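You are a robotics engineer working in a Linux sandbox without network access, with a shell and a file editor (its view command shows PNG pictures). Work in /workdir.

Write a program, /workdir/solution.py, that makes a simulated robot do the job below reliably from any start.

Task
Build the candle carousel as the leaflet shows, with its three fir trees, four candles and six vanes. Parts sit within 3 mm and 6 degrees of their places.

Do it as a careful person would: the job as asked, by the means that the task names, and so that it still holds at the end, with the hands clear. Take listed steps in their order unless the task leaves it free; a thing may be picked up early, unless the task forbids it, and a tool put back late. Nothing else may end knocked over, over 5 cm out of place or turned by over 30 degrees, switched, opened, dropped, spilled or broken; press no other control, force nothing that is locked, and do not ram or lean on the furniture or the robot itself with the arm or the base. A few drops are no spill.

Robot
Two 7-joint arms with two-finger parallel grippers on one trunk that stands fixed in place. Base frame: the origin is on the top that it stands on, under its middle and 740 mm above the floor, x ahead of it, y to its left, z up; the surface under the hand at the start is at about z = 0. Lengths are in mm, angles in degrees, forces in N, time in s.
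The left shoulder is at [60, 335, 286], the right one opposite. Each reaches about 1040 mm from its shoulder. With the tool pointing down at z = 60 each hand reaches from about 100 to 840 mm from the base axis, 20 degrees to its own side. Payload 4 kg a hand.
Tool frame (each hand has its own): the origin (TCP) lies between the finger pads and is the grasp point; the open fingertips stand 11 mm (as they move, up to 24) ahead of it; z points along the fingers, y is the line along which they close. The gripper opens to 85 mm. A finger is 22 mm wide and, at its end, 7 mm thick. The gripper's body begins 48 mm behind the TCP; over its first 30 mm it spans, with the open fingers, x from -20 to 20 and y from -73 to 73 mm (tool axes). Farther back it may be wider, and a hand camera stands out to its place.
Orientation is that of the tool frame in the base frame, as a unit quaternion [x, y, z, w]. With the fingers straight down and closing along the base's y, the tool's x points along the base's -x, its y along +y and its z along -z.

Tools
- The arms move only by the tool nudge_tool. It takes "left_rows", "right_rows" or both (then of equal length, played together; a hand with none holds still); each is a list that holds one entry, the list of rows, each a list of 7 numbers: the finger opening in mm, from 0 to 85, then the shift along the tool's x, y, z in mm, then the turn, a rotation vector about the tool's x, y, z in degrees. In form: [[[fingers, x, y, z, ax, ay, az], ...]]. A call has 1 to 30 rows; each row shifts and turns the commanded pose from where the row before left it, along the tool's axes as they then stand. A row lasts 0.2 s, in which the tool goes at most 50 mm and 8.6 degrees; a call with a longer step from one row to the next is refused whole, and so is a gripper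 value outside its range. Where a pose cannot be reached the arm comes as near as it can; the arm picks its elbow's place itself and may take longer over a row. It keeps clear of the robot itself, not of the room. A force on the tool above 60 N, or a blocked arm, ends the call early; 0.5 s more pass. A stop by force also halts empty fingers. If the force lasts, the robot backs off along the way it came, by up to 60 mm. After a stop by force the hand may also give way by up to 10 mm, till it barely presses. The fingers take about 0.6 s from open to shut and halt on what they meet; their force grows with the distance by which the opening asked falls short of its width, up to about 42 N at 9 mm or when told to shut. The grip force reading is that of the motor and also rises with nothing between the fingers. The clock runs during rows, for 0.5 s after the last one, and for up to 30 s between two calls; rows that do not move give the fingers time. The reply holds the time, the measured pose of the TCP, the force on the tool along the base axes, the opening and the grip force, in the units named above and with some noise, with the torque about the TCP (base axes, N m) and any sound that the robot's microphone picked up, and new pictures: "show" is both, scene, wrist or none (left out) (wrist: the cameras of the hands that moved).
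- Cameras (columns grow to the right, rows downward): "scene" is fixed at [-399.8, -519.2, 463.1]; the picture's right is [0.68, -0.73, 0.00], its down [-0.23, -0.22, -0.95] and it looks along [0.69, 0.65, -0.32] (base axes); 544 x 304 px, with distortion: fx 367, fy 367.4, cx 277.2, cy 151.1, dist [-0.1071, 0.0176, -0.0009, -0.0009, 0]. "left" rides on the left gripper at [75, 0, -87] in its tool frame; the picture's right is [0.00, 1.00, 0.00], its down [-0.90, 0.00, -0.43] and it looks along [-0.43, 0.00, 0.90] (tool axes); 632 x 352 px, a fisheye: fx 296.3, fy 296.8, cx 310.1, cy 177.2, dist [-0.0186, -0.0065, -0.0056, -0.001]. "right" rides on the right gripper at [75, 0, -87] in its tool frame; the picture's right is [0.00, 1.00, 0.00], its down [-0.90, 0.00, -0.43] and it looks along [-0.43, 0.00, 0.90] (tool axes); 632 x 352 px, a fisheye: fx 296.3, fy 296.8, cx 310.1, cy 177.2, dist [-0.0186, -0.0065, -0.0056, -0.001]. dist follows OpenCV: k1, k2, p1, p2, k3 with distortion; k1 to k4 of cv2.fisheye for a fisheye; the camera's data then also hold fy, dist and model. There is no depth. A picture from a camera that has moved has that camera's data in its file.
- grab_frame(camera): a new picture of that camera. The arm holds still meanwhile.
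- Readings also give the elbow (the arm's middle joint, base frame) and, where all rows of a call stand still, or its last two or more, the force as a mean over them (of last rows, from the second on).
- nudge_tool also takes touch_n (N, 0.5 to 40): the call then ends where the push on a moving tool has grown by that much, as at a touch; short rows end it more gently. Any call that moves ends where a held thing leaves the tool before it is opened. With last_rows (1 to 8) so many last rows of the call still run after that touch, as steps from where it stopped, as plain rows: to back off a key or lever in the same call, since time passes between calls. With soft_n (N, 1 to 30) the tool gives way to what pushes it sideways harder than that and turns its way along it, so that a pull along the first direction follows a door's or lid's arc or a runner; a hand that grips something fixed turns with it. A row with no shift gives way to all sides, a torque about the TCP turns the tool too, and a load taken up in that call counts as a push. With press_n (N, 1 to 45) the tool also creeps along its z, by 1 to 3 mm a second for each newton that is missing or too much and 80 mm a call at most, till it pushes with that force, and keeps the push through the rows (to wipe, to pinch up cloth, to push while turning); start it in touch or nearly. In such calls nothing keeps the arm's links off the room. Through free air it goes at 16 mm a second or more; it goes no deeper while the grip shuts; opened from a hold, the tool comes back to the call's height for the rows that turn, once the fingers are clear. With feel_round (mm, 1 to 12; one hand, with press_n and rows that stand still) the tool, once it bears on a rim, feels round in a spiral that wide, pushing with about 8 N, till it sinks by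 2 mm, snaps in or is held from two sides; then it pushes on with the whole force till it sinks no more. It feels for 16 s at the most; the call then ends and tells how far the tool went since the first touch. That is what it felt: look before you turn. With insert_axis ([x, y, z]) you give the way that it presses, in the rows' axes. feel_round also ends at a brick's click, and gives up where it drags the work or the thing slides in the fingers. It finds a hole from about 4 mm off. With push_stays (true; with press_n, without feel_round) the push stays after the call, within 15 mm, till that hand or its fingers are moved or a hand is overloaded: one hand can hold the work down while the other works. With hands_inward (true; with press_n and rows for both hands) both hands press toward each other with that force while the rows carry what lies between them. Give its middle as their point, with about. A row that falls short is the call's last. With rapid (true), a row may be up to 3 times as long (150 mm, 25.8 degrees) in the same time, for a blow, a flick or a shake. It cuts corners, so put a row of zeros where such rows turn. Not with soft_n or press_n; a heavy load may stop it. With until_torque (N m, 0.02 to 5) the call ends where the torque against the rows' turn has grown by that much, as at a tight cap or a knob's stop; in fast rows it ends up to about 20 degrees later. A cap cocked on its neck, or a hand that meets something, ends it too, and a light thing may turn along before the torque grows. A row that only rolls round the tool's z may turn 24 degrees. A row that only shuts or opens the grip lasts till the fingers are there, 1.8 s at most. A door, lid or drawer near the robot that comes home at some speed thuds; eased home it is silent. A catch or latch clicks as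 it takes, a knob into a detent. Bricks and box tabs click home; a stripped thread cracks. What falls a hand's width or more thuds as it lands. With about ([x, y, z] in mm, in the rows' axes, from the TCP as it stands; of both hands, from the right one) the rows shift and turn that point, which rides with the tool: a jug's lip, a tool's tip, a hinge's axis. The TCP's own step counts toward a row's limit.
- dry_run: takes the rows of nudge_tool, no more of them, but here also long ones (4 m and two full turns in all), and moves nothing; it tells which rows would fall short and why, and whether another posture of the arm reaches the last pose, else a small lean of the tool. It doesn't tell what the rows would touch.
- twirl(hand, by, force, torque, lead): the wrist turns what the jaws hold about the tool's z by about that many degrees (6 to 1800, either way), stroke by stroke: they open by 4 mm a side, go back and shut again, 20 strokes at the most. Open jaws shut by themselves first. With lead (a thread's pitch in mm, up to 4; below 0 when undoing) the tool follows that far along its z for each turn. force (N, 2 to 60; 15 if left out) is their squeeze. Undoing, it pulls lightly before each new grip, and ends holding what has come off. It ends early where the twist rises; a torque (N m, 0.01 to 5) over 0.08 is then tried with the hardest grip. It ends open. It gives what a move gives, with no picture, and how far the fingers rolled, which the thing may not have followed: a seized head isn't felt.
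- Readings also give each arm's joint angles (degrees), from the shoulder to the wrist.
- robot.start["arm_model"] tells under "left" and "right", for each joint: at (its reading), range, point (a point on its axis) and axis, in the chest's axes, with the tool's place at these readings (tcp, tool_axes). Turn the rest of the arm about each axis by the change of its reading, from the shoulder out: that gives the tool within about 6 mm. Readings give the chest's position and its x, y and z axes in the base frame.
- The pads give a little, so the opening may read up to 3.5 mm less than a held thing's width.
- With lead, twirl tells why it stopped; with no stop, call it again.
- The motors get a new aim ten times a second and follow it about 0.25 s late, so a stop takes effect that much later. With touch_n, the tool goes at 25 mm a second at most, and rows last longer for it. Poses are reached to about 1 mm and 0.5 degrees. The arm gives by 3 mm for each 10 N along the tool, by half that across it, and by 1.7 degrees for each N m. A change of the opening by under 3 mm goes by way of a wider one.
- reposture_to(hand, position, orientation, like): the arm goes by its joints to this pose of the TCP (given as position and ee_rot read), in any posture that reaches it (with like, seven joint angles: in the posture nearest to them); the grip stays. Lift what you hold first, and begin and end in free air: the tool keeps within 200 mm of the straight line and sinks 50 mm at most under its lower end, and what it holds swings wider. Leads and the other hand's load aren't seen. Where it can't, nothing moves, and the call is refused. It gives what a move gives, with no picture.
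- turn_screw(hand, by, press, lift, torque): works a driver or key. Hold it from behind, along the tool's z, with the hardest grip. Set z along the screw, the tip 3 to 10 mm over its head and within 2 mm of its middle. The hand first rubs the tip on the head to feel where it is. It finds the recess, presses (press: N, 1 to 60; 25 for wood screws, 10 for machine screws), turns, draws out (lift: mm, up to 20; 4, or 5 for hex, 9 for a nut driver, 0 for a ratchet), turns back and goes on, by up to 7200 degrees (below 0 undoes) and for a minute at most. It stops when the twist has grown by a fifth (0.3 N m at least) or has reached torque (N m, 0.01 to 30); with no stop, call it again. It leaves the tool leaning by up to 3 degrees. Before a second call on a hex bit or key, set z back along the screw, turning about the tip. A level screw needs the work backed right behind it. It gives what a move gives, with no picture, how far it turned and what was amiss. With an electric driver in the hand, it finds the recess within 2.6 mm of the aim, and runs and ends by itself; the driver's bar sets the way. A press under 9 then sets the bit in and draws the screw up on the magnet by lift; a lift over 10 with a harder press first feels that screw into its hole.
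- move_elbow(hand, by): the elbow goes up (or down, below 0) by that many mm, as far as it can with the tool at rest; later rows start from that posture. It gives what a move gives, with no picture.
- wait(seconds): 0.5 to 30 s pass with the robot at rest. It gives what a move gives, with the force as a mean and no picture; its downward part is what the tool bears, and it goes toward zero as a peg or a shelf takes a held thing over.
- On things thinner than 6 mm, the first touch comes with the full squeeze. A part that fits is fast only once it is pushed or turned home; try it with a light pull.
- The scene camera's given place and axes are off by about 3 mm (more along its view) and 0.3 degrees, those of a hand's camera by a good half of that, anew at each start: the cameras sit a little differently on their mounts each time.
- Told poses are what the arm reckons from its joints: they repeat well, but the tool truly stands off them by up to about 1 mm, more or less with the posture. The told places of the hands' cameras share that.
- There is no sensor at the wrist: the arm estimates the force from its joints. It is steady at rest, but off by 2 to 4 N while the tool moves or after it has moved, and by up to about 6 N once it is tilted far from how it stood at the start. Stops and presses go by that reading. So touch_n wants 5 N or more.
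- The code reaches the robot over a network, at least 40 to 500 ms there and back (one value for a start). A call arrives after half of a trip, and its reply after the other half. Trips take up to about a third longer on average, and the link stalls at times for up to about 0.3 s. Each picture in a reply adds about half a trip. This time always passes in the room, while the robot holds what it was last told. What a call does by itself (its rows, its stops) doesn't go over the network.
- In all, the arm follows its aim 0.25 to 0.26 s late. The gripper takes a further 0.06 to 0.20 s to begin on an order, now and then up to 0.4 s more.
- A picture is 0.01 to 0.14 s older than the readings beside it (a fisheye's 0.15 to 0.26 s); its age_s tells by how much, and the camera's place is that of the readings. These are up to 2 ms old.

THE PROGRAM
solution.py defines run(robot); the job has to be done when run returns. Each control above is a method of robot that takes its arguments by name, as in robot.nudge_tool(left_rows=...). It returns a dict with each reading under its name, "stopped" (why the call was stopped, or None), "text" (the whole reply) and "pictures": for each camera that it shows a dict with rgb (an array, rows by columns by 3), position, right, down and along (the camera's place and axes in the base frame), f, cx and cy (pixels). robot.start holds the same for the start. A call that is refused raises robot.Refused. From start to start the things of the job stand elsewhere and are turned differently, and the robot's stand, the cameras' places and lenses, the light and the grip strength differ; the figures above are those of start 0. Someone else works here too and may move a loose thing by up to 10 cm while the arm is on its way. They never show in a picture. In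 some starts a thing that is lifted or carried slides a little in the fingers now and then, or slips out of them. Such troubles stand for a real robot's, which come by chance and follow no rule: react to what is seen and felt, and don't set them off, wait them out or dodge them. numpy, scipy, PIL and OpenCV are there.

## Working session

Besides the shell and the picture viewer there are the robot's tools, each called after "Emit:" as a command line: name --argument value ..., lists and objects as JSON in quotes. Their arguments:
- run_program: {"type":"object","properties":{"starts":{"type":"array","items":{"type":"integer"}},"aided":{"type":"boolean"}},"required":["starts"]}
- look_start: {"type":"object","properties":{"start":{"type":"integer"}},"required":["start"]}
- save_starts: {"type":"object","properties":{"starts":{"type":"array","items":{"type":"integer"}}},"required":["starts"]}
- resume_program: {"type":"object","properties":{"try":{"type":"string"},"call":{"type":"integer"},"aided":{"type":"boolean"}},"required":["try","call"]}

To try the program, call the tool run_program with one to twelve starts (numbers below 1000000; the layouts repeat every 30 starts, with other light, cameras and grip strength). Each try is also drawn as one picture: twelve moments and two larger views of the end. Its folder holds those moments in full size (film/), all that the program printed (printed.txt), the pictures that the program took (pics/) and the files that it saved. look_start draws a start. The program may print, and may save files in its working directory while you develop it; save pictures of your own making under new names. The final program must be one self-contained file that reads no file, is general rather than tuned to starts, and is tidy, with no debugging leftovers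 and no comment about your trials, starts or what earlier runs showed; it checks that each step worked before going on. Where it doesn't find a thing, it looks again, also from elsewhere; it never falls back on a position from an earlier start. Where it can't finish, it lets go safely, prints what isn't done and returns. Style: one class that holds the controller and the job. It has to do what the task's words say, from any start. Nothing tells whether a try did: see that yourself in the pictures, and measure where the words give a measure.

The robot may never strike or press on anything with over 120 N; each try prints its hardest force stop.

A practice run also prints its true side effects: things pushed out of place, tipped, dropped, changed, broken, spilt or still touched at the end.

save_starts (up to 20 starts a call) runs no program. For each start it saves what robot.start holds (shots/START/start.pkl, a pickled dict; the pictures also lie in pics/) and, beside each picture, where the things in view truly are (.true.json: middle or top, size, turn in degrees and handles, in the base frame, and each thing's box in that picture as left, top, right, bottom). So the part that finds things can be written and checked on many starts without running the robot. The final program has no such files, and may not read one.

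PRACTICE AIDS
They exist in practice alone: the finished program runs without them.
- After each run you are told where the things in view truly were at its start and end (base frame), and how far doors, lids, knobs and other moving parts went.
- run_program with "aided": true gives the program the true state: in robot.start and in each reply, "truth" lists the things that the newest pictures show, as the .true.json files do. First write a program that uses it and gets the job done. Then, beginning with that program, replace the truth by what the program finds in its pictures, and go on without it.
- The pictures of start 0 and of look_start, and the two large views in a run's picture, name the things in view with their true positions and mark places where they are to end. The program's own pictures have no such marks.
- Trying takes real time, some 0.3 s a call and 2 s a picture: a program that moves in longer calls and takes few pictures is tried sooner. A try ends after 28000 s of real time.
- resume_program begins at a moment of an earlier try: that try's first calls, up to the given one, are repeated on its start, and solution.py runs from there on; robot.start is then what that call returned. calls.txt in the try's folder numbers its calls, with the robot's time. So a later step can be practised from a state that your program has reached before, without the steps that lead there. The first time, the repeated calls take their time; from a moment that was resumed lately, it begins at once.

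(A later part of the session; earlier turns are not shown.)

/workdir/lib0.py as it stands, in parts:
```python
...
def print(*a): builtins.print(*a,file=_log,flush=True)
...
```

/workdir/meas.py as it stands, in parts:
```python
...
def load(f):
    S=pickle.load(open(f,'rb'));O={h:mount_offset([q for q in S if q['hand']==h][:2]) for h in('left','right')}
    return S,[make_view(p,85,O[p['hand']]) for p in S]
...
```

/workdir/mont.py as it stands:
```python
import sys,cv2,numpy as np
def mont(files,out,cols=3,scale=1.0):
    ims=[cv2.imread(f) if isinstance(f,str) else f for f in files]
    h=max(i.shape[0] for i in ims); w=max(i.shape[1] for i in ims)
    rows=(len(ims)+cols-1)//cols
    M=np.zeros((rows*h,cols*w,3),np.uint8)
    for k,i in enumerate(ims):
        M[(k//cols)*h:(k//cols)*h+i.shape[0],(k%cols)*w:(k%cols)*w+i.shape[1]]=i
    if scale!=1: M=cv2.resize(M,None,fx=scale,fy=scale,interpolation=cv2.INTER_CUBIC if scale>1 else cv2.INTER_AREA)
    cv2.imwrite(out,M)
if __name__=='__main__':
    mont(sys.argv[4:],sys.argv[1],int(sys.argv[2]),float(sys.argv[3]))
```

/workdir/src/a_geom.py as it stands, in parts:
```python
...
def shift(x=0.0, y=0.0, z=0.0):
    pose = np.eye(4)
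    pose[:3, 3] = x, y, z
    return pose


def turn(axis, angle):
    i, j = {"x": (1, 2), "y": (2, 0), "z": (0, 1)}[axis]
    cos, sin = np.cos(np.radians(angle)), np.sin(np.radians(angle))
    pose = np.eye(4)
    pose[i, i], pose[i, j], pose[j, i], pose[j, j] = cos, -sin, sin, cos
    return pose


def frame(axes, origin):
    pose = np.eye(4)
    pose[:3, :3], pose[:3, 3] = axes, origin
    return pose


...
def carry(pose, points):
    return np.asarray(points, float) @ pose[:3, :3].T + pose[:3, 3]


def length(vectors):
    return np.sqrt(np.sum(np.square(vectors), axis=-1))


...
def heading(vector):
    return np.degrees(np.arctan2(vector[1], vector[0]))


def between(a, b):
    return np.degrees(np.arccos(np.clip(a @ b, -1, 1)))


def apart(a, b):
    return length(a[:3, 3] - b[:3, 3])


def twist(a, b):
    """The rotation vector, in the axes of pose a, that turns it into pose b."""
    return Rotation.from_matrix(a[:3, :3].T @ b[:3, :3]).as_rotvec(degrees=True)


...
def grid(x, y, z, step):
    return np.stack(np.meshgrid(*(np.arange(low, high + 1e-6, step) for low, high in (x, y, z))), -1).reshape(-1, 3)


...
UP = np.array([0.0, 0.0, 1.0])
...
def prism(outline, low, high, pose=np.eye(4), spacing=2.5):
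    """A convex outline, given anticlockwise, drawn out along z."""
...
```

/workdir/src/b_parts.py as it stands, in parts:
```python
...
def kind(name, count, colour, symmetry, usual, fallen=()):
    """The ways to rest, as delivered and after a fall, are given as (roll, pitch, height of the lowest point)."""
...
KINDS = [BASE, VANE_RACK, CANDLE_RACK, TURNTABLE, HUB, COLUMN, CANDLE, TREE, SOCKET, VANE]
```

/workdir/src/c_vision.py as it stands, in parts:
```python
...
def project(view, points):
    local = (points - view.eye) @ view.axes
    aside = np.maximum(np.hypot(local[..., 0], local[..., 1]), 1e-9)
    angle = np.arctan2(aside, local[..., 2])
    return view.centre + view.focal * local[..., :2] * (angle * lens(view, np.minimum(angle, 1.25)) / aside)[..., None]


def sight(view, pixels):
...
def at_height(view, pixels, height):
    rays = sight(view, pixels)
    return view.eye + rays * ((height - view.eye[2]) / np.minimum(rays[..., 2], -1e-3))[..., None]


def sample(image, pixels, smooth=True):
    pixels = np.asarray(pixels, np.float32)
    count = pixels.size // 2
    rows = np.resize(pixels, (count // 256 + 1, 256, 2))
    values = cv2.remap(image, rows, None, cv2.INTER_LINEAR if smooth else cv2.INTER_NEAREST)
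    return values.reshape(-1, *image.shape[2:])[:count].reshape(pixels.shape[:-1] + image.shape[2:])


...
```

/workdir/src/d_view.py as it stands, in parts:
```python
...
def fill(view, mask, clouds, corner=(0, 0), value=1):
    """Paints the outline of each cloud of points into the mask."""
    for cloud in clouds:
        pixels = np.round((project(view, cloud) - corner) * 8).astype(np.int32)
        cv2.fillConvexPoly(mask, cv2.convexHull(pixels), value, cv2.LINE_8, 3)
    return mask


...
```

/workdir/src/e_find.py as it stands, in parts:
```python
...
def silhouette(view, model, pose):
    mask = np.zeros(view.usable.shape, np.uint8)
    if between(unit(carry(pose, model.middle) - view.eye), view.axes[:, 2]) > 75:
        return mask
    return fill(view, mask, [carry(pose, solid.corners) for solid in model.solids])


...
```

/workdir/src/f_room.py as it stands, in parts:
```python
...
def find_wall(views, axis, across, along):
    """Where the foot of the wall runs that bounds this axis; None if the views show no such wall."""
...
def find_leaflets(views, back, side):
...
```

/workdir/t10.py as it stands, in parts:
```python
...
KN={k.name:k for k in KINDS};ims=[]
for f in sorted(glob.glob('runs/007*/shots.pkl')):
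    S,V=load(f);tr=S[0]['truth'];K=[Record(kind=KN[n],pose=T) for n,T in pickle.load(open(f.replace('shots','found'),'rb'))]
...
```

View /workdir/v/a.png

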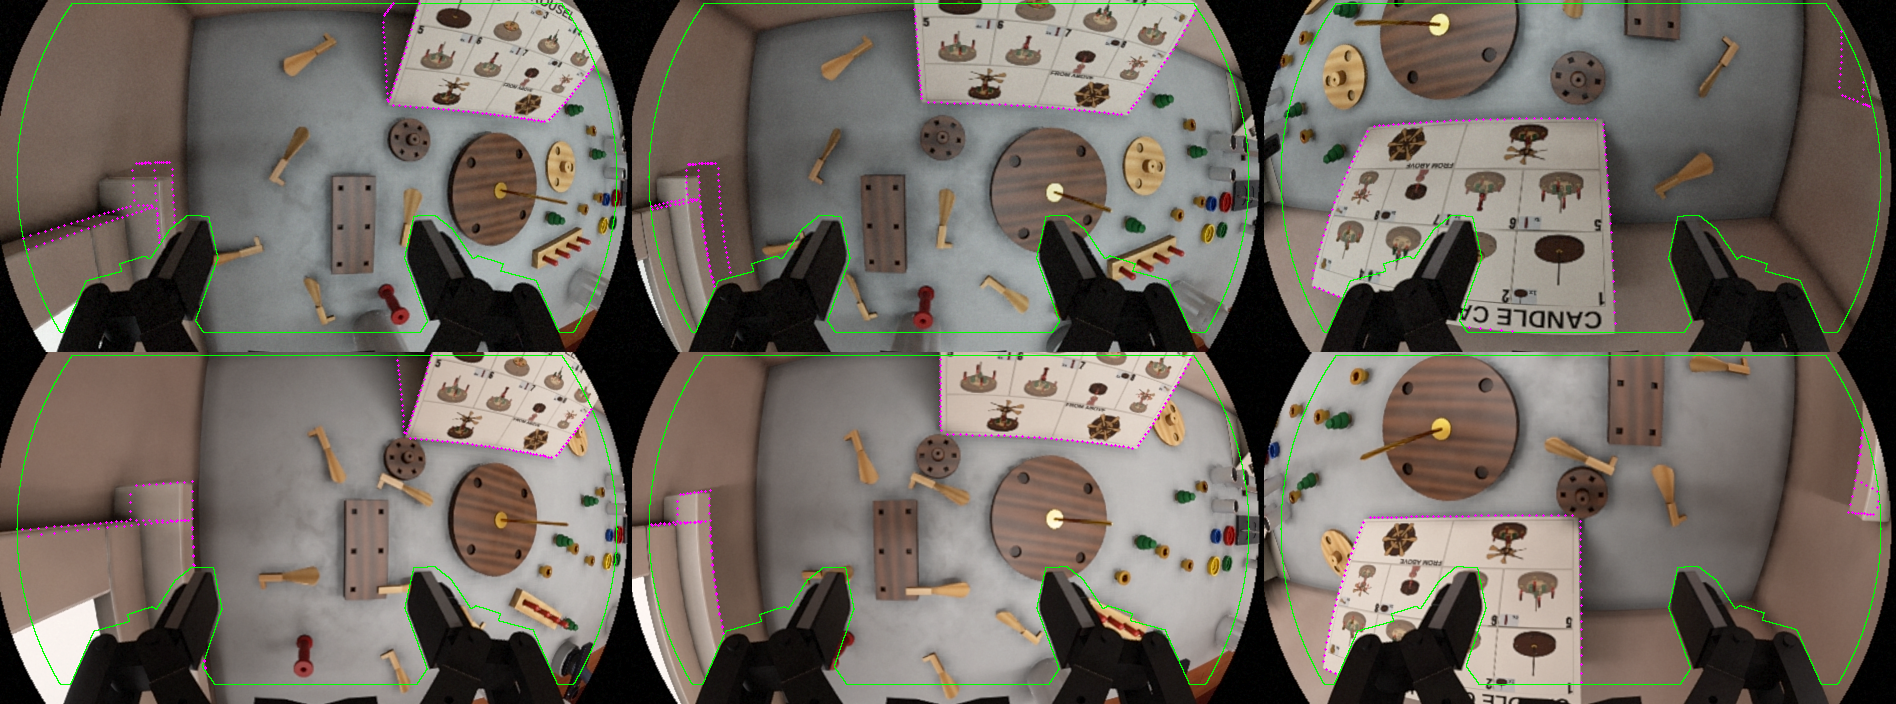

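```bash
cd /workdir && cat > t1.py <<'EOF'
exec(open('meas.py').read())
S,V=load('runs/007_start5/shots.pkl')
def tri(obs):
    A=np.zeros((3,3));b=np.zeros(3)
    for v,uv in obs:
        d=sight(v,np.array(uv)/1.3);M=np.eye(3)-np.outer(d,d);A+=M;b+=M@v.eye
    return np.linalg.solve(A,b)-[750,944,0]
a,b=V[2],V[3]
print('sill wall corner',tri([(a,(149,634-457)),(b,(864-821,643-457))]))
print('sill outer',tri([(a,(249,628-457)),(b,(922-821,640-457))]))
print('frame outer bottom',tri([(a,(181,680-457)),(b,(876-821,682-457))]),at_height(a,np.array([181,680-457])/1.3,235)-[750,944,0])
print('frame up',tri([(a,(138,681-457)),(b,(841-821,682-457))]))
# clutter trial
import time
KN={k.name:k for k in KINDS};ims=[]
for f in sorted(glob.glob('runs/007*/shots.pkl')):
    S,V=load(f);K=[Record(kind=KN[n],pose=T) for n,T in pickle.load(open(f.replace('shots','found'),'rb'))]
    s=find_wall(V,1,(350,1400),(100,690))[0];b=find_wall(V,0,(600,900),(s-1200,s))[0];t=time.time()
    P=grid((100,b-30),(s-1400,s-100),(10,150),8);no=np.zeros(len(P));yes=no.copy()
    for v in V:
        g=np.log(cv2.GaussianBlur(v.image,(0,0),1)+25);busy=(cv2.morphologyEx(g,cv2.MORPH_GRADIENT,np.ones((5,5))).max(2)>.33).astype(np.uint8)
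        known=np.zeros_like(busy)
        for k in K: known|=silhouette(v,k.kind.model,k.pose)
        for L in find_leaflets(V,b,s)[:2]: fill(v,known,[carry(shift(b-L[0],s-L[1]),prism([(0,0),(185,0),(160,290)],-215,215,turn('x',90),20).edges[:,:3])])
        known=cv2.dilate(known,np.ones((11,11),np.uint8));busy=cv2.dilate(busy,np.ones((3,3),np.uint8))
        u=project(v,P);ok=sample(v.usable&(1-known),u,False);bb=sample(busy,u,False);yes+=ok&bb;no+=ok&(1-bb)
    Q=P[(yes>=2)&(no==0)];im=np.zeros((250,480,3),np.uint8)
    for k in K:
        for p in carry(k.pose,k.kind.model.cloud): cv2.circle(im,(int((s-p[1])/3),int((b-p[0])/3)),0,(90,90,90))
    for p in Q[np.argsort(Q[:,2])]: cv2.circle(im,(int((s-p[1])/3),int((b-p[0])/3)),1,cv2.applyColorMap(np.uint8([[p[2]/150*255]]),cv2.COLORMAP_JET)[0,0].tolist(),-1)
    im[0]=im[:,0]=255;ims.append(im)
print(time.time()-t);mont(ims,'v/a.png',3)
EOF
python3 t1.py
```

```text
sill wall corner [-311.53    8.49  252.68]
sill outer [-311.99  -82.6   230.33]
frame outer bottom [-352.8   -35.38  264.61] [-353.63  -15.93  235.  ]
frame up [-350.61  -29.79  314.86]
7.743636608123779
```

View /workdir/v/a.png

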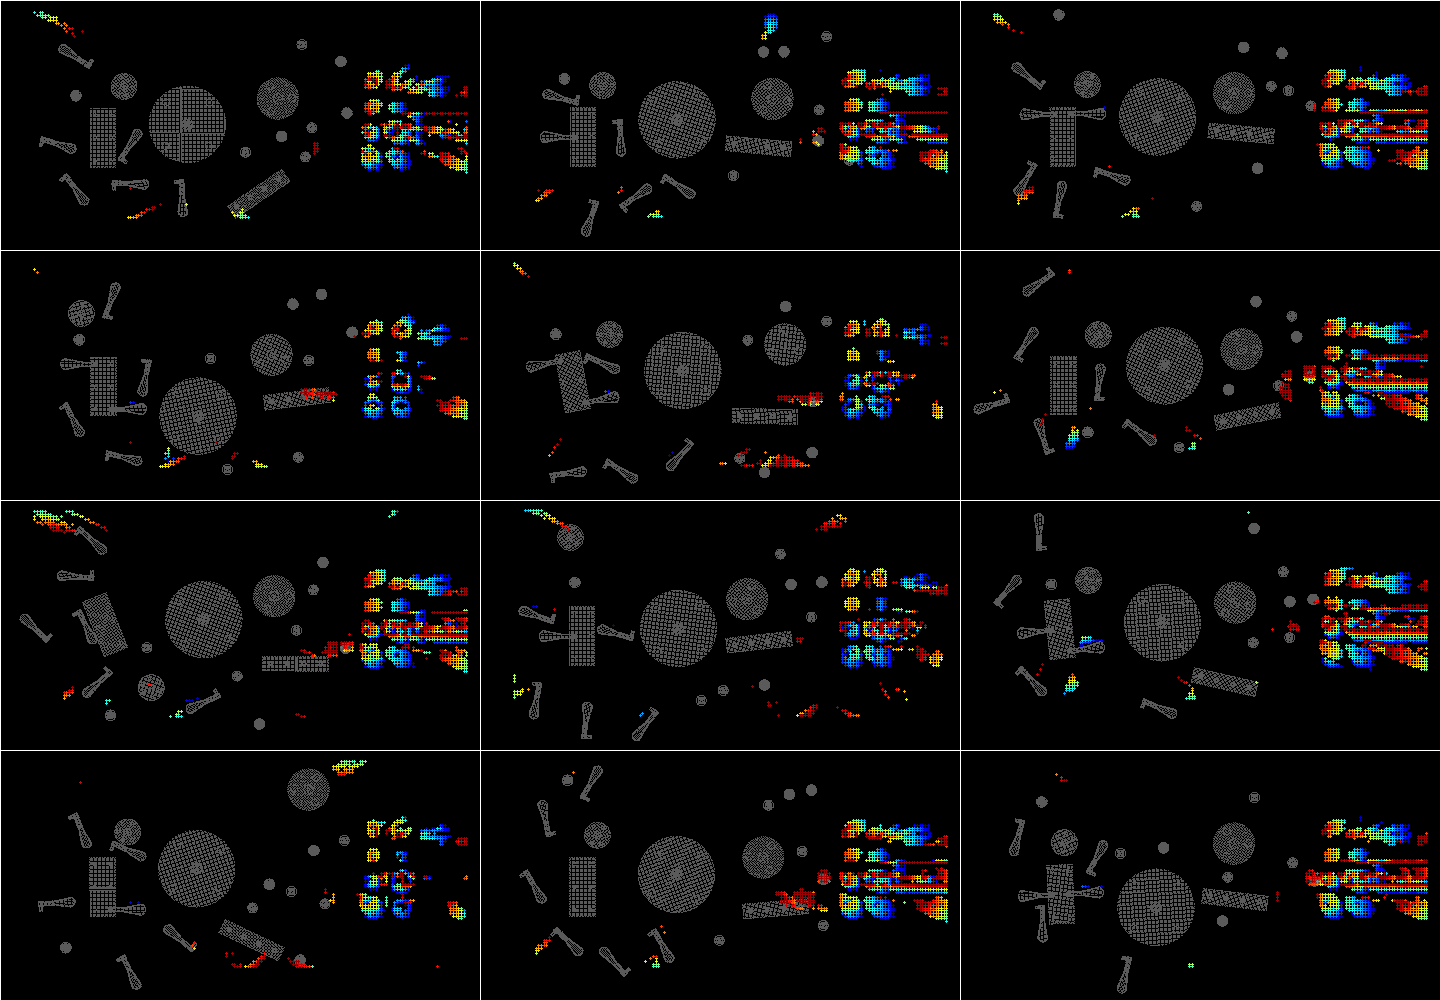

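```bash
cd /workdir && cat > src/g_arm.py <<'EOF'
# ---------------------------------------------------------------- the arms

SIDES = {"left": 1, "right": -1}
OTHER_HAND = {"left": "right", "right": "left"}
UPPER_ARM, FOREARM, HAND_LENGTH = 420.8, 314.4, 309.5
JOINT_MIDDLES = np.array([0, 0, 0, 76, 0, 0, 0])
JOINT_SPANS = np.array([170, 122, 170, 66, 170, 114, 170])


def shoulder(hand):
    return np.array([60, 332 * SIDES[hand], 286])


def posture(hand, tool, swing):
    """The joint angles that reach the pose with the third joint at this angle, or None."""
    side = SIDES[hand]
    wrist = tool[:3, 3] - HAND_LENGTH * tool[:3, 2] - shoulder(hand)
    cosine = (wrist @ wrist - UPPER_ARM ** 2 - FOREARM ** 2) / (2 * UPPER_ARM * FOREARM)
    if abs(cosine) > 1:
        return None
    bend = np.degrees(np.arccos(cosine))
    ahead, aside, along = carry(shift(z=UPPER_ARM) @ turn("z", side * swing) @ turn("y", bend), UP * FOREARM)
    if length(wrist[:2]) < abs(aside) + 40:
        return None
    out = np.sqrt(wrist[0] ** 2 + wrist[1] ** 2 - aside ** 2)
    bearing, lean = heading(wrist) - heading((out, aside)), heading((wrist[2], out)) - heading((along, ahead))
    forearm = turn("z", bearing) @ turn("y", lean) @ turn("z", side * swing) @ turn("y", bend)
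    rest = forearm[:3, :3].T @ tool[:3, :3]
    joints = np.array([-side * bearing, lean, swing, bend, side * heading(rest[:, 2]), between(rest[2], UP),
                       side * heading((rest[2, 0], -rest[2, 1]))])
    return joints if joint_room(joints) > 0 and joints[5] > 12 else None


def joint_room(joints):
    return (JOINT_SPANS - np.abs(joints - JOINT_MIDDLES)).min()


def links(hand, joints):
    """The elbow's place and the tool's pose at these joint angles."""
    side = SIDES[hand]
    elbow = shift(*shoulder(hand)) @ turn("z", -side * joints[0]) @ turn("y", joints[1]) @ shift(z=UPPER_ARM)
    wrist = elbow @ turn("z", side * joints[2]) @ turn("y", joints[3]) @ shift(z=FOREARM)
    return elbow[:3, 3], (wrist @ turn("z", side * joints[4]) @ turn("y", joints[5])
                          @ turn("z", side * joints[6] + 180) @ shift(z=HAND_LENGTH))


EOF
cat > t1.py <<'EOF'
exec(open('meas.py').read());exec(open('src/g_arm.py').read())
R={h:[] for h in SIDES}
for s in range(30):
    st=pickle.load(open(f'shots/{s}/start.pkl','rb'));import json
    d=json.load(open(f'shots/{s}/pics/000_left.true.json'));d=d if isinstance(d,list) else d['things'];by=d[0]['centre'][1]
    for h in SIDES:
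        q=np.array(st[h+'_joint angles']);e,T=links(h,q);T0=frame(Rotation.from_quat(st[h+'_ee_rot']).as_matrix(),st[h+'_position']);p=posture(h,T0,q[2])
        R[h].append([*T0[:3,3],by+590-T0[1,3],apart(T,T0),length(twist(T,T0)),length(e-st[h+'_elbow']),-1 if p is None else abs(p-q).max(),*q,by+590-e[1]])
for h in R: A=np.array(R[h]);print(A.min(0).round());print(A.max(0).round())
print(st['pictures']['left']['right'],st['left_ee_rot'])
EOF
python3 t1.py
```

```text
[ 390.   -8.  246.  229.    2.    0.    4.    0.  -50.  -44.  -85.   41.  -24.   68. -150.  127.]
[544. 615. 355. 647.  17.   0.  12. 296. 111.  42.  70. 103.  41.  98. 156. 828.]
[ 366. -495.  246.  726.    3.    0.    4.    0.  -42.  -44.  -85.   67.  -26.   68. -149.  766.]
[ 533.   69.  354. 1123.   17.    0.   15.  284.  120.   40.   78.  103.   43.   89.  145. 1345.]
[ 0.  1. -0.] [0.0, 1.0, 0.0, 0.0]
```

```bash
cd /workdir; ls; wc -l src/*; cat src/a_geom.py src/b_parts.py
```

```text
body.py
cam.py
kin0.py
lib0.py
meas.py
mont.py
pics
runs
shots
solution.py
src
start0
t1.py
t10.py
t11.py
t2.py
t3.py
t4.py
t5.py
t6.py
t7.py
t8.py
t9.py
v
  174 src/a_geom.py
   59 src/b_parts.py
  125 src/c_vision.py
   91 src/d_view.py
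  130 src/e_find.py
   34 src/f_room.py
   46 src/g_arm.py
  659 total
"""Builds the candle carousel with two arms, guided by the two hand cameras.

Every part has a small solid model. Its colour gives a first place, its edges the exact one.
Grips and ways are chosen against a model of the table, and each part is set down by touch.
Lengths are in mm and angles in degrees; a pose is a 4 x 4 matrix in the base frame.
"""
from functools import lru_cache
from itertools import product
from types import SimpleNamespace as Record

import cv2
import numpy as np
from scipy import ndimage
from scipy.spatial import ConvexHull
from scipy.spatial.transform import Rotation

# ---------------------------------------------------------------- geometry


def shift(x=0.0, y=0.0, z=0.0):
    pose = np.eye(4)
    pose[:3, 3] = x, y, z
    return pose


def turn(axis, angle):
    i, j = {"x": (1, 2), "y": (2, 0), "z": (0, 1)}[axis]
    cos, sin = np.cos(np.radians(angle)), np.sin(np.radians(angle))
    pose = np.eye(4)
    pose[i, i], pose[i, j], pose[j, i], pose[j, j] = cos, -sin, sin, cos
    return pose


def frame(axes, origin):
    pose = np.eye(4)
    pose[:3, :3], pose[:3, 3] = axes, origin
    return pose


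def inverse(pose):
    return frame(pose[:3, :3].T, -pose[:3, :3].T @ pose[:3, 3])


def carry(pose, points):
    return np.asarray(points, float) @ pose[:3, :3].T + pose[:3, 3]


def length(vectors):
    return np.sqrt(np.sum(np.square(vectors), axis=-1))


def unit(vectors):
    return vectors / np.maximum(length(vectors), 1e-9)[..., None]


def wrap(angle, period=360.0):
    return (angle + period / 2) % period - period / 2


def heading(vector):
    return np.degrees(np.arctan2(vector[1], vector[0]))


def between(a, b):
    return np.degrees(np.arccos(np.clip(a @ b, -1, 1)))


def apart(a, b):
    return length(a[:3, 3] - b[:3, 3])


def twist(a, b):
    """The rotation vector, in the axes of pose a, that turns it into pose b."""
    return Rotation.from_matrix(a[:3, :3].T @ b[:3, :3]).as_rotvec(degrees=True)


def spokes(count, first=0.0):
    angles = np.radians(first + np.arange(count) * 360.0 / count)
    return np.stack([np.cos(angles), np.sin(angles), 0 * angles], -1)


def grid(x, y, z, step):
    return np.stack(np.meshgrid(*(np.arange(low, high + 1e-6, step) for low, high in (x, y, z))), -1).reshape(-1, 3)


def thin_out(points, step):
    return points[np.unique(np.floor(points / step), axis=0, return_index=True)[1]]


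UP = np.array([0.0, 0.0, 1.0])
DOWNWARD = turn("x", 180)

# ---------------------------------------------------------------- solid models
# A solid is convex. Each row of its edges holds a point, the edge's direction and the normals
# of the two faces that meet there.


def edge_rows(points, directions, first, second):
    return np.hstack(np.broadcast_arrays(points, directions, first, second))


def edge_line(a, b, first, second, spacing):
    count = max(2, round(length(b - a) / spacing))
    along = (np.arange(count)[:, None] + 1) / (count + 1)
    return edge_rows(a + along * (b - a), unit(b - a), first, second)


def prism(outline, low, high, pose=np.eye(4), spacing=2.5):
    """A convex outline, given anticlockwise, drawn out along z."""
    bottom = carry(pose, [(x, y, low) for x, y in outline])
    top = carry(pose, [(x, y, high) for x, y in outline])
    up = pose[:3, 2]
    sides = unit(np.cross(np.roll(top, -1, 0) - top, up))
    edges = []
    for i, side in enumerate(sides):
        k = (i + 1) % len(sides)
        edges += [edge_line(top[i], top[k], up, side, spacing),
                  edge_line(bottom[i], bottom[k], -up, side, spacing),
                  edge_line(bottom[k], top[k], side, sides[k], spacing)]
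    normals, corners = np.vstack([sides, up, -up]), np.vstack([bottom, top])
    return Record(corners=corners, normals=normals, offsets=(corners @ normals.T).max(0), edges=np.vstack(edges))


def block(x, y, z, pose=np.eye(4), spacing=2.5):
    return prism([(x[0], y[0]), (x[1], y[0]), (x[1], y[1]), (x[0], y[1])], *z, pose, spacing)


def turned(*profile, sides=32):
    """The solids of a part turned about z, from its (radius, height) pairs."""
    out, round_about = spokes(sides), spokes(sides, 90)
    solids = []
    for (r0, z0), (r1, z1) in zip(profile, profile[1:]):
        if z1 <= z0:
            continue
        bottom, top = out * r0 + UP * z0, out * r1 + UP * z1
        before, side, after = (unit(spokes(sides, k * 180 / sides) * (z1 - z0) + UP * (r0 - r1)) for k in (-1, 0, 1))
        edges = [edge_line(*ends, max(2.5, (z1 - z0) / 25)) for ends in zip(bottom, top, before, after)]
        smooth = solids and solids[-1].radius == r0 and between(solids[-1].normals[0], side[0]) < 20
        if smooth:
            solids[-1].edges = solids[-1].edges[:-sides]
        else:
            edges.append(edge_rows(bottom, round_about, -UP, side))
        edges.append(edge_rows(top, round_about, UP, side))
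        normals, corners = np.vstack([side, UP, -UP]), np.vstack([bottom, top])
        solids.append(Record(corners=corners, normals=normals, offsets=(corners @ normals.T).max(0),
                             edges=np.vstack(edges), radius=r1))
    return solids


def round_hole(pose, radius, count=24):
    return edge_rows(carry(pose, spokes(count) * radius), spokes(count, 90), UP, UP)


def square_hole(pose, side):
    corners = carry(pose, spokes(4, 45) * side / np.sqrt(2))
    return np.vstack([edge_line(corners[i - 1], corners[i], UP, UP, side / 4) for i in range(4)])


def shape(solids, holes=()):
    """A model: its edges for measuring, a cloud on its skin for keeping clear, a few inner points for finding."""
    edges = np.vstack([solid.edges for solid in solids] + list(holes))
    is_hole = np.arange(len(edges)) >= sum(len(solid.edges) for solid in solids)
    skin = []
    for solid in solids:
        points = grid(*zip(solid.corners.min(0) + 1, solid.corners.max(0)), step=4)
        depth = (solid.offsets - points @ solid.normals.T).min(1)
        skin.append(points[(depth >= 0) & (depth < 4)])
    skin = np.vstack(skin)
    cloud = np.vstack([thin_out(edges[:, :3], 2.5), skin])
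    middle = skin.mean(0)
    return Record(solids=solids, edges=edges, is_hole=is_hole, cloud=cloud, middle=middle,
                  radius=length(cloud - middle).max(), inner=skin[(np.arange(30) * 0.618 % 1 * len(skin)).astype(int)])


# ---------------------------------------------------------------- the kit
# A part's origin is the middle of the end that goes in first; its z points up when it is in place.

TABLE, GREEN, RED, BRASS, PALE, DARK, OTHER = range(7)
BLADE = shift(z=21.5) @ turn("x", 35.5)
BLADE_EDGE = [(38, 6.6), (93, 20), (98, 17), (104, 5)]
BASE_HOLES = [shift(*spoke * 92 + UP * 28) for spoke in spokes(4, 45)]
TURNTABLE_HOLES = [shift(*spoke * 43 + UP * 12) for spoke in spokes(3)]
HUB_HOLES = [turn("z", angle) @ shift(28, 0, 22) for angle in range(0, 360, 60)]
VANE_STANDS = [turn("z", angle) @ shift(24, y, 30) for angle in (-90, 90) for y in (-68, 0, 68)]

SHAPES = {
    "base": shape(turned((115, 3), (115, 28), sides=64) + turned((16, 28), (16, 32.5))
                  + turned((2.8, 32.5), (2.8, 221.5), (1.2, 224), sides=16),
                  [round_hole(hole, 10.5) for hole in BASE_HOLES]),
    "turntable": shape(turned((62, 0), (62, 12), sides=64) + turned((14, 12), (14, 34)),
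                       [round_hole(hole, 10.5) for hole in TURNTABLE_HOLES] + [round_hole(shift(z=34), 3.2)]),
    "tree": shape(turned((9.7, 0), (9.7, 16), (16, 16), (16, 24), (11.5, 32), (13, 32), (13, 40), (8.8, 51),
                         (8.8, 60), (1, 69))),
    "socket": shape(turned((9.7, 0), (9.7, 20), (15, 20), (15, 30)), [round_hole(shift(z=30), 8.7)]),
    "candle": shape(turned((6.9, 0), (6.9, 66), (3.5, 70), sides=24)),
    "column": shape(turned((15.8, 0), (15.8, 9), (9.4, 9), (9.4, 30), (10.8, 50), (10.8, 60), (9.4, 80), (9.4, 101),
                           (15.8, 101), (15.8, 110)), [round_hole(shift(z=110), 5.3)]),
    "hub": shape(turned((38.8, 0), (38.8, 22), sides=64) + turned((11, 22), (11, 40), (9, 42)),
                 [square_hole(hole, 8.3) for hole in HUB_HOLES] + [round_hole(shift(z=42), 3.3)]),
    "vane": shape([block((-4, 4), (-4, 4), (0, 15.5)), block((-6, 38), (-6, 6), (15.5, 27.5)),
                   prism([(x, -y) for x, y in BLADE_EDGE] + BLADE_EDGE[::-1], -1.5, 1.5, BLADE)]),
    "candle rack": shape([block((-98, 98), (-22, 22), (0, 26), spacing=5)]),
    "vane rack": shape([block((-88, 88), (-38, 38), (0, 30), spacing=5)],
                       [square_hole(hole, 9) for hole in VANE_STANDS]),
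}


def kind(name, count, colour, symmetry, usual, fallen=()):
    """The ways to rest, as delivered and after a fall, are given as (roll, pitch, height of the lowest point)."""
    model = SHAPES[name]

    def resting(roll, pitch, height):
        pose = turn("y", pitch) @ turn("x", roll)
        return shift(z=height - carry(pose, model.cloud)[:, 2].min()) @ pose

    return Record(name=name, model=model, count=count, colour=colour, symmetry=symmetry,
                  usual=[resting(*way) for way in usual], fallen=[resting(*way) for way in fallen])


STANDING = (0, 0, 0)
BASE = kind("base", 1, DARK, 90, [STANDING])
VANE_RACK = kind("vane rack", 1, DARK, 180, [STANDING])
CANDLE_RACK = kind("candle rack", 1, PALE, 180, [STANDING])
TURNTABLE = kind("turntable", 1, PALE, 120, [STANDING], [(0, 18, 0), (0, 155, 0), (0, 180, 0)])
HUB = kind("hub", 1, DARK, 60, [STANDING], [(0, 25, 0), (0, 90, 0), (0, 146, 0)])
COLUMN = kind("column", 1, RED, 0, [STANDING], [(0, 90, 0)])
CANDLE = kind("candle", 4, RED, 0, [(0, 0, 8)], [STANDING, (0, 90, 0), (0, 65, 0)])
TREE = kind("tree", 3, GREEN, 0, [STANDING], [(0, 101, 0)])
SOCKET = kind("socket", 4, BRASS, 0, [STANDING], [(0, 75, 0), (0, 180, 0)])
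VANE = kind("vane", 6, PALE, 360, [(-82, -5.1, 0), (0, 3, 14.5)],
            [(162.3, 0, 0), (124.2, 0, 0), (-48, 7.4, 0), (-40.4, 9.7, 0)])
KINDS = [BASE, VANE_RACK, CANDLE_RACK, TURNTABLE, HUB, COLUMN, CANDLE, TREE, SOCKET, VANE]
```

```bash
cd /workdir; cat src/c_vision.py src/d_view.py
```

```text
# ---------------------------------------------------------------- pictures


def lens(view, angle):
    square = angle * angle
    return 1 + square * (view.dist[0] + square * (view.dist[1] + square * (view.dist[2] + square * view.dist[3])))


def project(view, points):
    local = (points - view.eye) @ view.axes
    aside = np.maximum(np.hypot(local[..., 0], local[..., 1]), 1e-9)
    angle = np.arctan2(aside, local[..., 2])
    return view.centre + view.focal * local[..., :2] * (angle * lens(view, np.minimum(angle, 1.25)) / aside)[..., None]


def sight(view, pixels):
    plane = (np.asarray(pixels, float) - view.centre) / view.focal
    angle = bent = np.minimum(length(plane), 1.15)
    for _ in range(6):
        angle = bent / lens(view, angle)
    local = np.concatenate([unit(plane) * np.sin(angle)[..., None], np.cos(angle)[..., None]], -1)
    return local @ view.axes.T


def at_height(view, pixels, height):
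    rays = sight(view, pixels)
    return view.eye + rays * ((height - view.eye[2]) / np.minimum(rays[..., 2], -1e-3))[..., None]


def sample(image, pixels, smooth=True):
    pixels = np.asarray(pixels, np.float32)
    count = pixels.size // 2
    rows = np.resize(pixels, (count // 256 + 1, 256, 2))
    values = cv2.remap(image, rows, None, cv2.INTER_LINEAR if smooth else cv2.INTER_NEAREST)
    return values.reshape(-1, *image.shape[2:])[:count].reshape(pixels.shape[:-1] + image.shape[2:])


def hidden(view, points, model, pose, margin):
    """Which points the model, grown by the margin, hides from the camera."""
    back = inverse(pose)
    eye = carry(back, view.eye)
    rays = carry(back, points) - eye
    covered = np.zeros(len(points), bool)
    near = length(np.cross(unit(rays), model.middle - eye)) < model.radius + margin
    if near.any():
        for solid in model.solids:
            rate = rays[near] @ solid.normals.T + 1e-12
            reach = (solid.offsets + margin - solid.normals @ eye) / rate
            covered[near] |= np.where(rate < 0, reach, 0).max(1) < np.minimum(np.where(rate > 0, reach, 1).min(1), 1)
    return covered


def visible_edges(view, model, pose, others):
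    """The numbers of the model's edge points that the view shows, and which of them lie on a rim or outline."""
    edges = model.edges
    toward = carry(inverse(pose), view.eye) - edges[:, :3]
    first, second = (toward * edges[:, 6:9]).sum(1) > 0, (toward * edges[:, 9:]).sum(1) > 0
    sharp = model.is_hole | ((edges[:, 6:9] * edges[:, 9:]).sum(1) < 0.5)
    chosen = np.flatnonzero((first != second) | (first & sharp))
    points = carry(pose, edges[chosen, :3])
    inside = sample(view.usable, project(view, points), False) > 0
    chosen, points = chosen[inside], points[inside]
    free = ~hidden(view, points, model, pose, -0.15)
    for other, other_pose in others:
        free &= ~hidden(view, points, other, other_pose, -0.15)
    chosen = chosen[free]
    return chosen, (model.is_hole | (first != second))[chosen]


def find_edges(view, points, directions, reach):
    """Looks across each edge, up to reach pixels to either side: the normals, offsets and contrasts found."""
    pixels = project(view, points)
    along = unit(project(view, points + 0.1 * directions) - pixels)
    across = along[:, ::-1] * (1, -1)
    steps = np.arange(-2 * reach - 3, 2 * reach + 4) / 2
    line = pixels[:, None] + steps[:, None] * across[:, None]
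    colours = sum(sample(view.image, line + k * along[:, None]) for k in (-1, 0, 1)) / 3
    slope = length(ndimage.gaussian_filter1d(colours, 1.3, axis=1, order=1, mode="nearest"))
    left, middle, right = slope[:, 2:-4], slope[:, 3:-3], slope[:, 4:-2]
    merit = np.where((middle >= left) & (middle > right), middle, 0) * np.exp(-(steps[3:-3] / reach) ** 2)
    best = np.arange(len(points)), merit.argmax(1)
    between_steps = (right - left)[best] / np.maximum(2 * (2 * middle - left - right)[best], 1e-6)
    brightness = colours[:, 3:-3].mean(2)[best]
    contrast = np.where(merit[best] > 0, middle[best], 0) / (0.6 + 0.022 * brightness)
    return across, steps[3:-3][best[1]] + np.clip(between_steps, -1, 1) / 2, contrast


def fit(views, model, pose, slack, others=(), axes=np.eye(3), reaches=(6, 4, 2, 2)):
    """Moves the model until its edges lie on those of the views.

    The slack tells how far it may well be off: three shifts along the given axes and three turns about them.
    Returns the pose and the share of its rims and outline that the views bear out.
    """
    slack = np.maximum(slack, 1e-3) * np.array([1, 1, 1, np.pi / 180, np.pi / 180, np.pi / 180])
    moved, support = np.zeros(6), 0.0
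    for reach in reaches:
        middle = carry(pose, model.middle)
        found = []
        for view in views:
            chosen, outline = visible_edges(view, model, pose, others)
            if len(chosen) < 8:
                continue
            points = carry(pose, model.edges[chosen, :3])
            across, offsets, contrast = find_edges(view, points, model.edges[chosen, 3:6] @ pose[:3, :3].T, reach)
            pulls = ((project(view, points[:, None] + 0.1 * np.eye(3)) - project(view, points)[:, None])
                     * across[:, None]).sum(2) * 10
            rates = np.hstack([pulls @ axes, np.cross(points - middle, pulls) @ axes])
            found.append((rates, offsets, contrast, outline))
        if not found:
            return pose, 0.0
        rates, offsets, contrast, outline = map(np.concatenate, zip(*found))
        trust = np.clip(contrast / 3, 0, 1) ** 2 * np.where(outline, 1.0, 0.5)
        step = np.zeros(6)
        for scale in (reach, reach / 2, reach / 4, reach / 4):
            weights = 2 * trust / (1 + ((offsets - rates @ step) / scale) ** 2) ** 2
            step = np.linalg.solve((rates.T * weights) @ rates + np.diag(slack ** -2),
                                   (rates.T * weights) @ offsets - moved / slack ** 2)
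        moved += step
        spin = Rotation.from_rotvec(axes @ step[3:]).as_matrix()
        pose = frame(spin, middle + axes @ step[:3] - spin @ middle) @ pose
        agrees = (np.abs(offsets - rates @ step) < 0.9) & (contrast > 1)
        support = agrees[outline].sum() / max(outline.sum(), 12)
    return pose, support

MOUNT = shift(75, 0, -87) @ turn("y", -25.5) @ turn("z", 90)
PAD_EDGES = [((9.2, 42.5, 11), (-10.7, 42.5, 11)), ((-10.7, 42.5, 11), (-10.7, 42.5, -26.5)),
             ((9.2, 42.5, 11), (9.2, 50.5, 11)), ((9.2, 45.3, 11), (9.2, 45.3, -26.5))]


def finger(gap):
    """How far the fingertips stand ahead of the TCP, and the (y, z) of a finger's three outer joints."""
    swing = np.arcsin((gap / 2 - 5.5) / 57.5)
    tip = 57.5 * np.cos(swing) - 33
    crank = np.radians(33.3) - swing
    return tip, np.array([(gap / 2 + 7.7, tip - 44.5), (gap / 2 + 25.7, tip - 51),
                          (30.6 + 31.7 * np.cos(crank), -83.5 + 31.7 * np.sin(crank))])


def fill(view, mask, clouds, corner=(0, 0), value=1):
    """Paints the outline of each cloud of points into the mask."""
    for cloud in clouds:
        pixels = np.round((project(view, cloud) - corner) * 8).astype(np.int32)
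        cv2.fillConvexPoly(mask, cv2.convexHull(pixels), value, cv2.LINE_8, 3)
    return mask


def beside_fingers(view, gap):
    """The part of a hand camera's picture that the lens lights and the hand does not hide."""
    height, width = view.image.shape[:2]
    usable = cv2.circle(np.zeros((height, width), np.uint8), (width // 2, height // 2), int(0.475 * width), 1, -1)
    usable[:3] = usable[-20:] = 0
    tip, (inner, outer, crank) = finger(gap)
    half = gap / 2
    pieces = [(11, [(half - 0.5, tip + 0.5), (half + 9, tip + 0.5), (half + 13, tip - 10), (half + 14, tip - 38),
                    (half - 0.5, tip - 38)]),
              (14, [(half + 8, tip - 36), (half + 15, tip - 37), outer + (5, 4), crank + (7, 0), (half, -70)]),
              (20.5, [inner + (-6, 4), inner + (0, 7), inner + (7, 2), (25, -75), (7, -72)])]
    return fill(view, usable, [carry(view.tool, [(x, side * y, z) for x in (-wide, 0, wide) for y, z in outline])
                               for wide, outline in pieces for side in (1, -1)], value=0)


def colours(image, usable):
    """Sorts the pixels by material. The grey table, the least warm of the large areas, serves as white."""
    level = np.log(cv2.GaussianBlur(image, (0, 0), 0.8) + 4)
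    tint = level[..., :2] - level[..., 1:]
    greyish = (usable > 0) & (np.abs(tint).max(2) < 0.25) & (level[..., 1] > np.log(45))
    white, bright = np.zeros(2, np.float32), np.median(level)
    if greyish.sum() > 500:
        tints, levels = tint[greyish][::7], level[..., 1][greyish][::7]
        near = tints.sum(1) <= np.percentile(tints.sum(1), 30)
        for _ in range(3):
            white, bright = np.median(tints[near], 0), np.median(levels[near])
            near = length(tints - white) <= max(0.04, length(tints - white).min())
    red, yellow = np.moveaxis(tint - white, 2, 0)
    shade = level[..., 1] - bright
    grey = np.hypot(red, yellow) < 0.08 - 0.16 * np.minimum(shade, 0)

    def with_fringe(patch):
        return (cv2.blur(patch.astype(np.float32), (3, 3)) > 0.25) & ~grey | patch & (shade > 0)

    rules = {GREEN: with_fringe((red < -0.25) & (yellow > 0.1)),
             RED: with_fringe(red > 0.25 + 0.7 * np.maximum(yellow, 0) - 0.15 * np.minimum(shade, -0.3)),
             BRASS: with_fringe((yellow > 0.16) & (yellow > 0.08 + 1.85 * red)
                                | (shade > 0.35) & (red < 0.05) & (yellow > 0.05)),
             PALE: (yellow > 0.16) & (yellow > 0.98 * red) & (shade > -1.5),
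             DARK: (red > 0.04 - 0.12 * shade) & (shade < -0.15) | (shade < -1.6),
             TABLE: grey}
    return np.select(list(rules.values()), list(rules), OTHER).astype(np.uint8), red + 0.1 * shade


def make_view(picture, gap, offset):
    """A hand camera's picture with all that is needed to measure in it. The offset corrects the camera's mount."""
    left, _, right = np.linalg.svd(np.array([picture["right"], picture["down"], picture["along"]], float).T)
    tool = frame(left @ right, picture["position"]) @ inverse(MOUNT)
    view = Record(image=np.asarray(picture["rgb"], np.float32), tool=tool, axes=left @ right,
                  eye=carry(tool, MOUNT[:3, 3] + offset), centre=np.array([picture["cx"], picture["cy"]]) - 0.5,
                  focal=np.array([picture["f"], picture["fy"]]), dist=picture["dist"])
    view.usable = beside_fingers(view, gap)
    view.colours, view.warmth = colours(view.image, view.usable)
    return view


def mount_offset(pictures):
    """How far a hand camera sits from its told place, from where its pictures show the open pads."""
    edges = np.vstack([edge_line(*np.multiply(ends, (1, side, 1)), -UP, -UP, spacing)
                       for ends, spacing in zip(PAD_EDGES, (1.4, 1.6, 0.8, 3.1)) for side in (1, -1)])
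    pads = Record(solids=[], edges=edges, is_hole=np.ones(len(edges), bool), middle=np.zeros(3), radius=0)
    views = [make_view(picture, 85, np.zeros(3)) for picture in pictures]
    for view in views:
        view.eye, view.axes, view.usable = MOUNT[:3, 3], MOUNT[:3, :3], np.ones_like(view.usable)
    fits = [fit(views, pads, shift(*start), (3, 3, 3, 0, 0, 0), reaches=(12, 8, 5, 3, 2, 2))
            for start in [(0, 0, 0), *product((-2, 2), (-1.5, 1.5), (-2, 2))]]
    return -max(fits, key=lambda result: result[1])[0][:3, 3]
```

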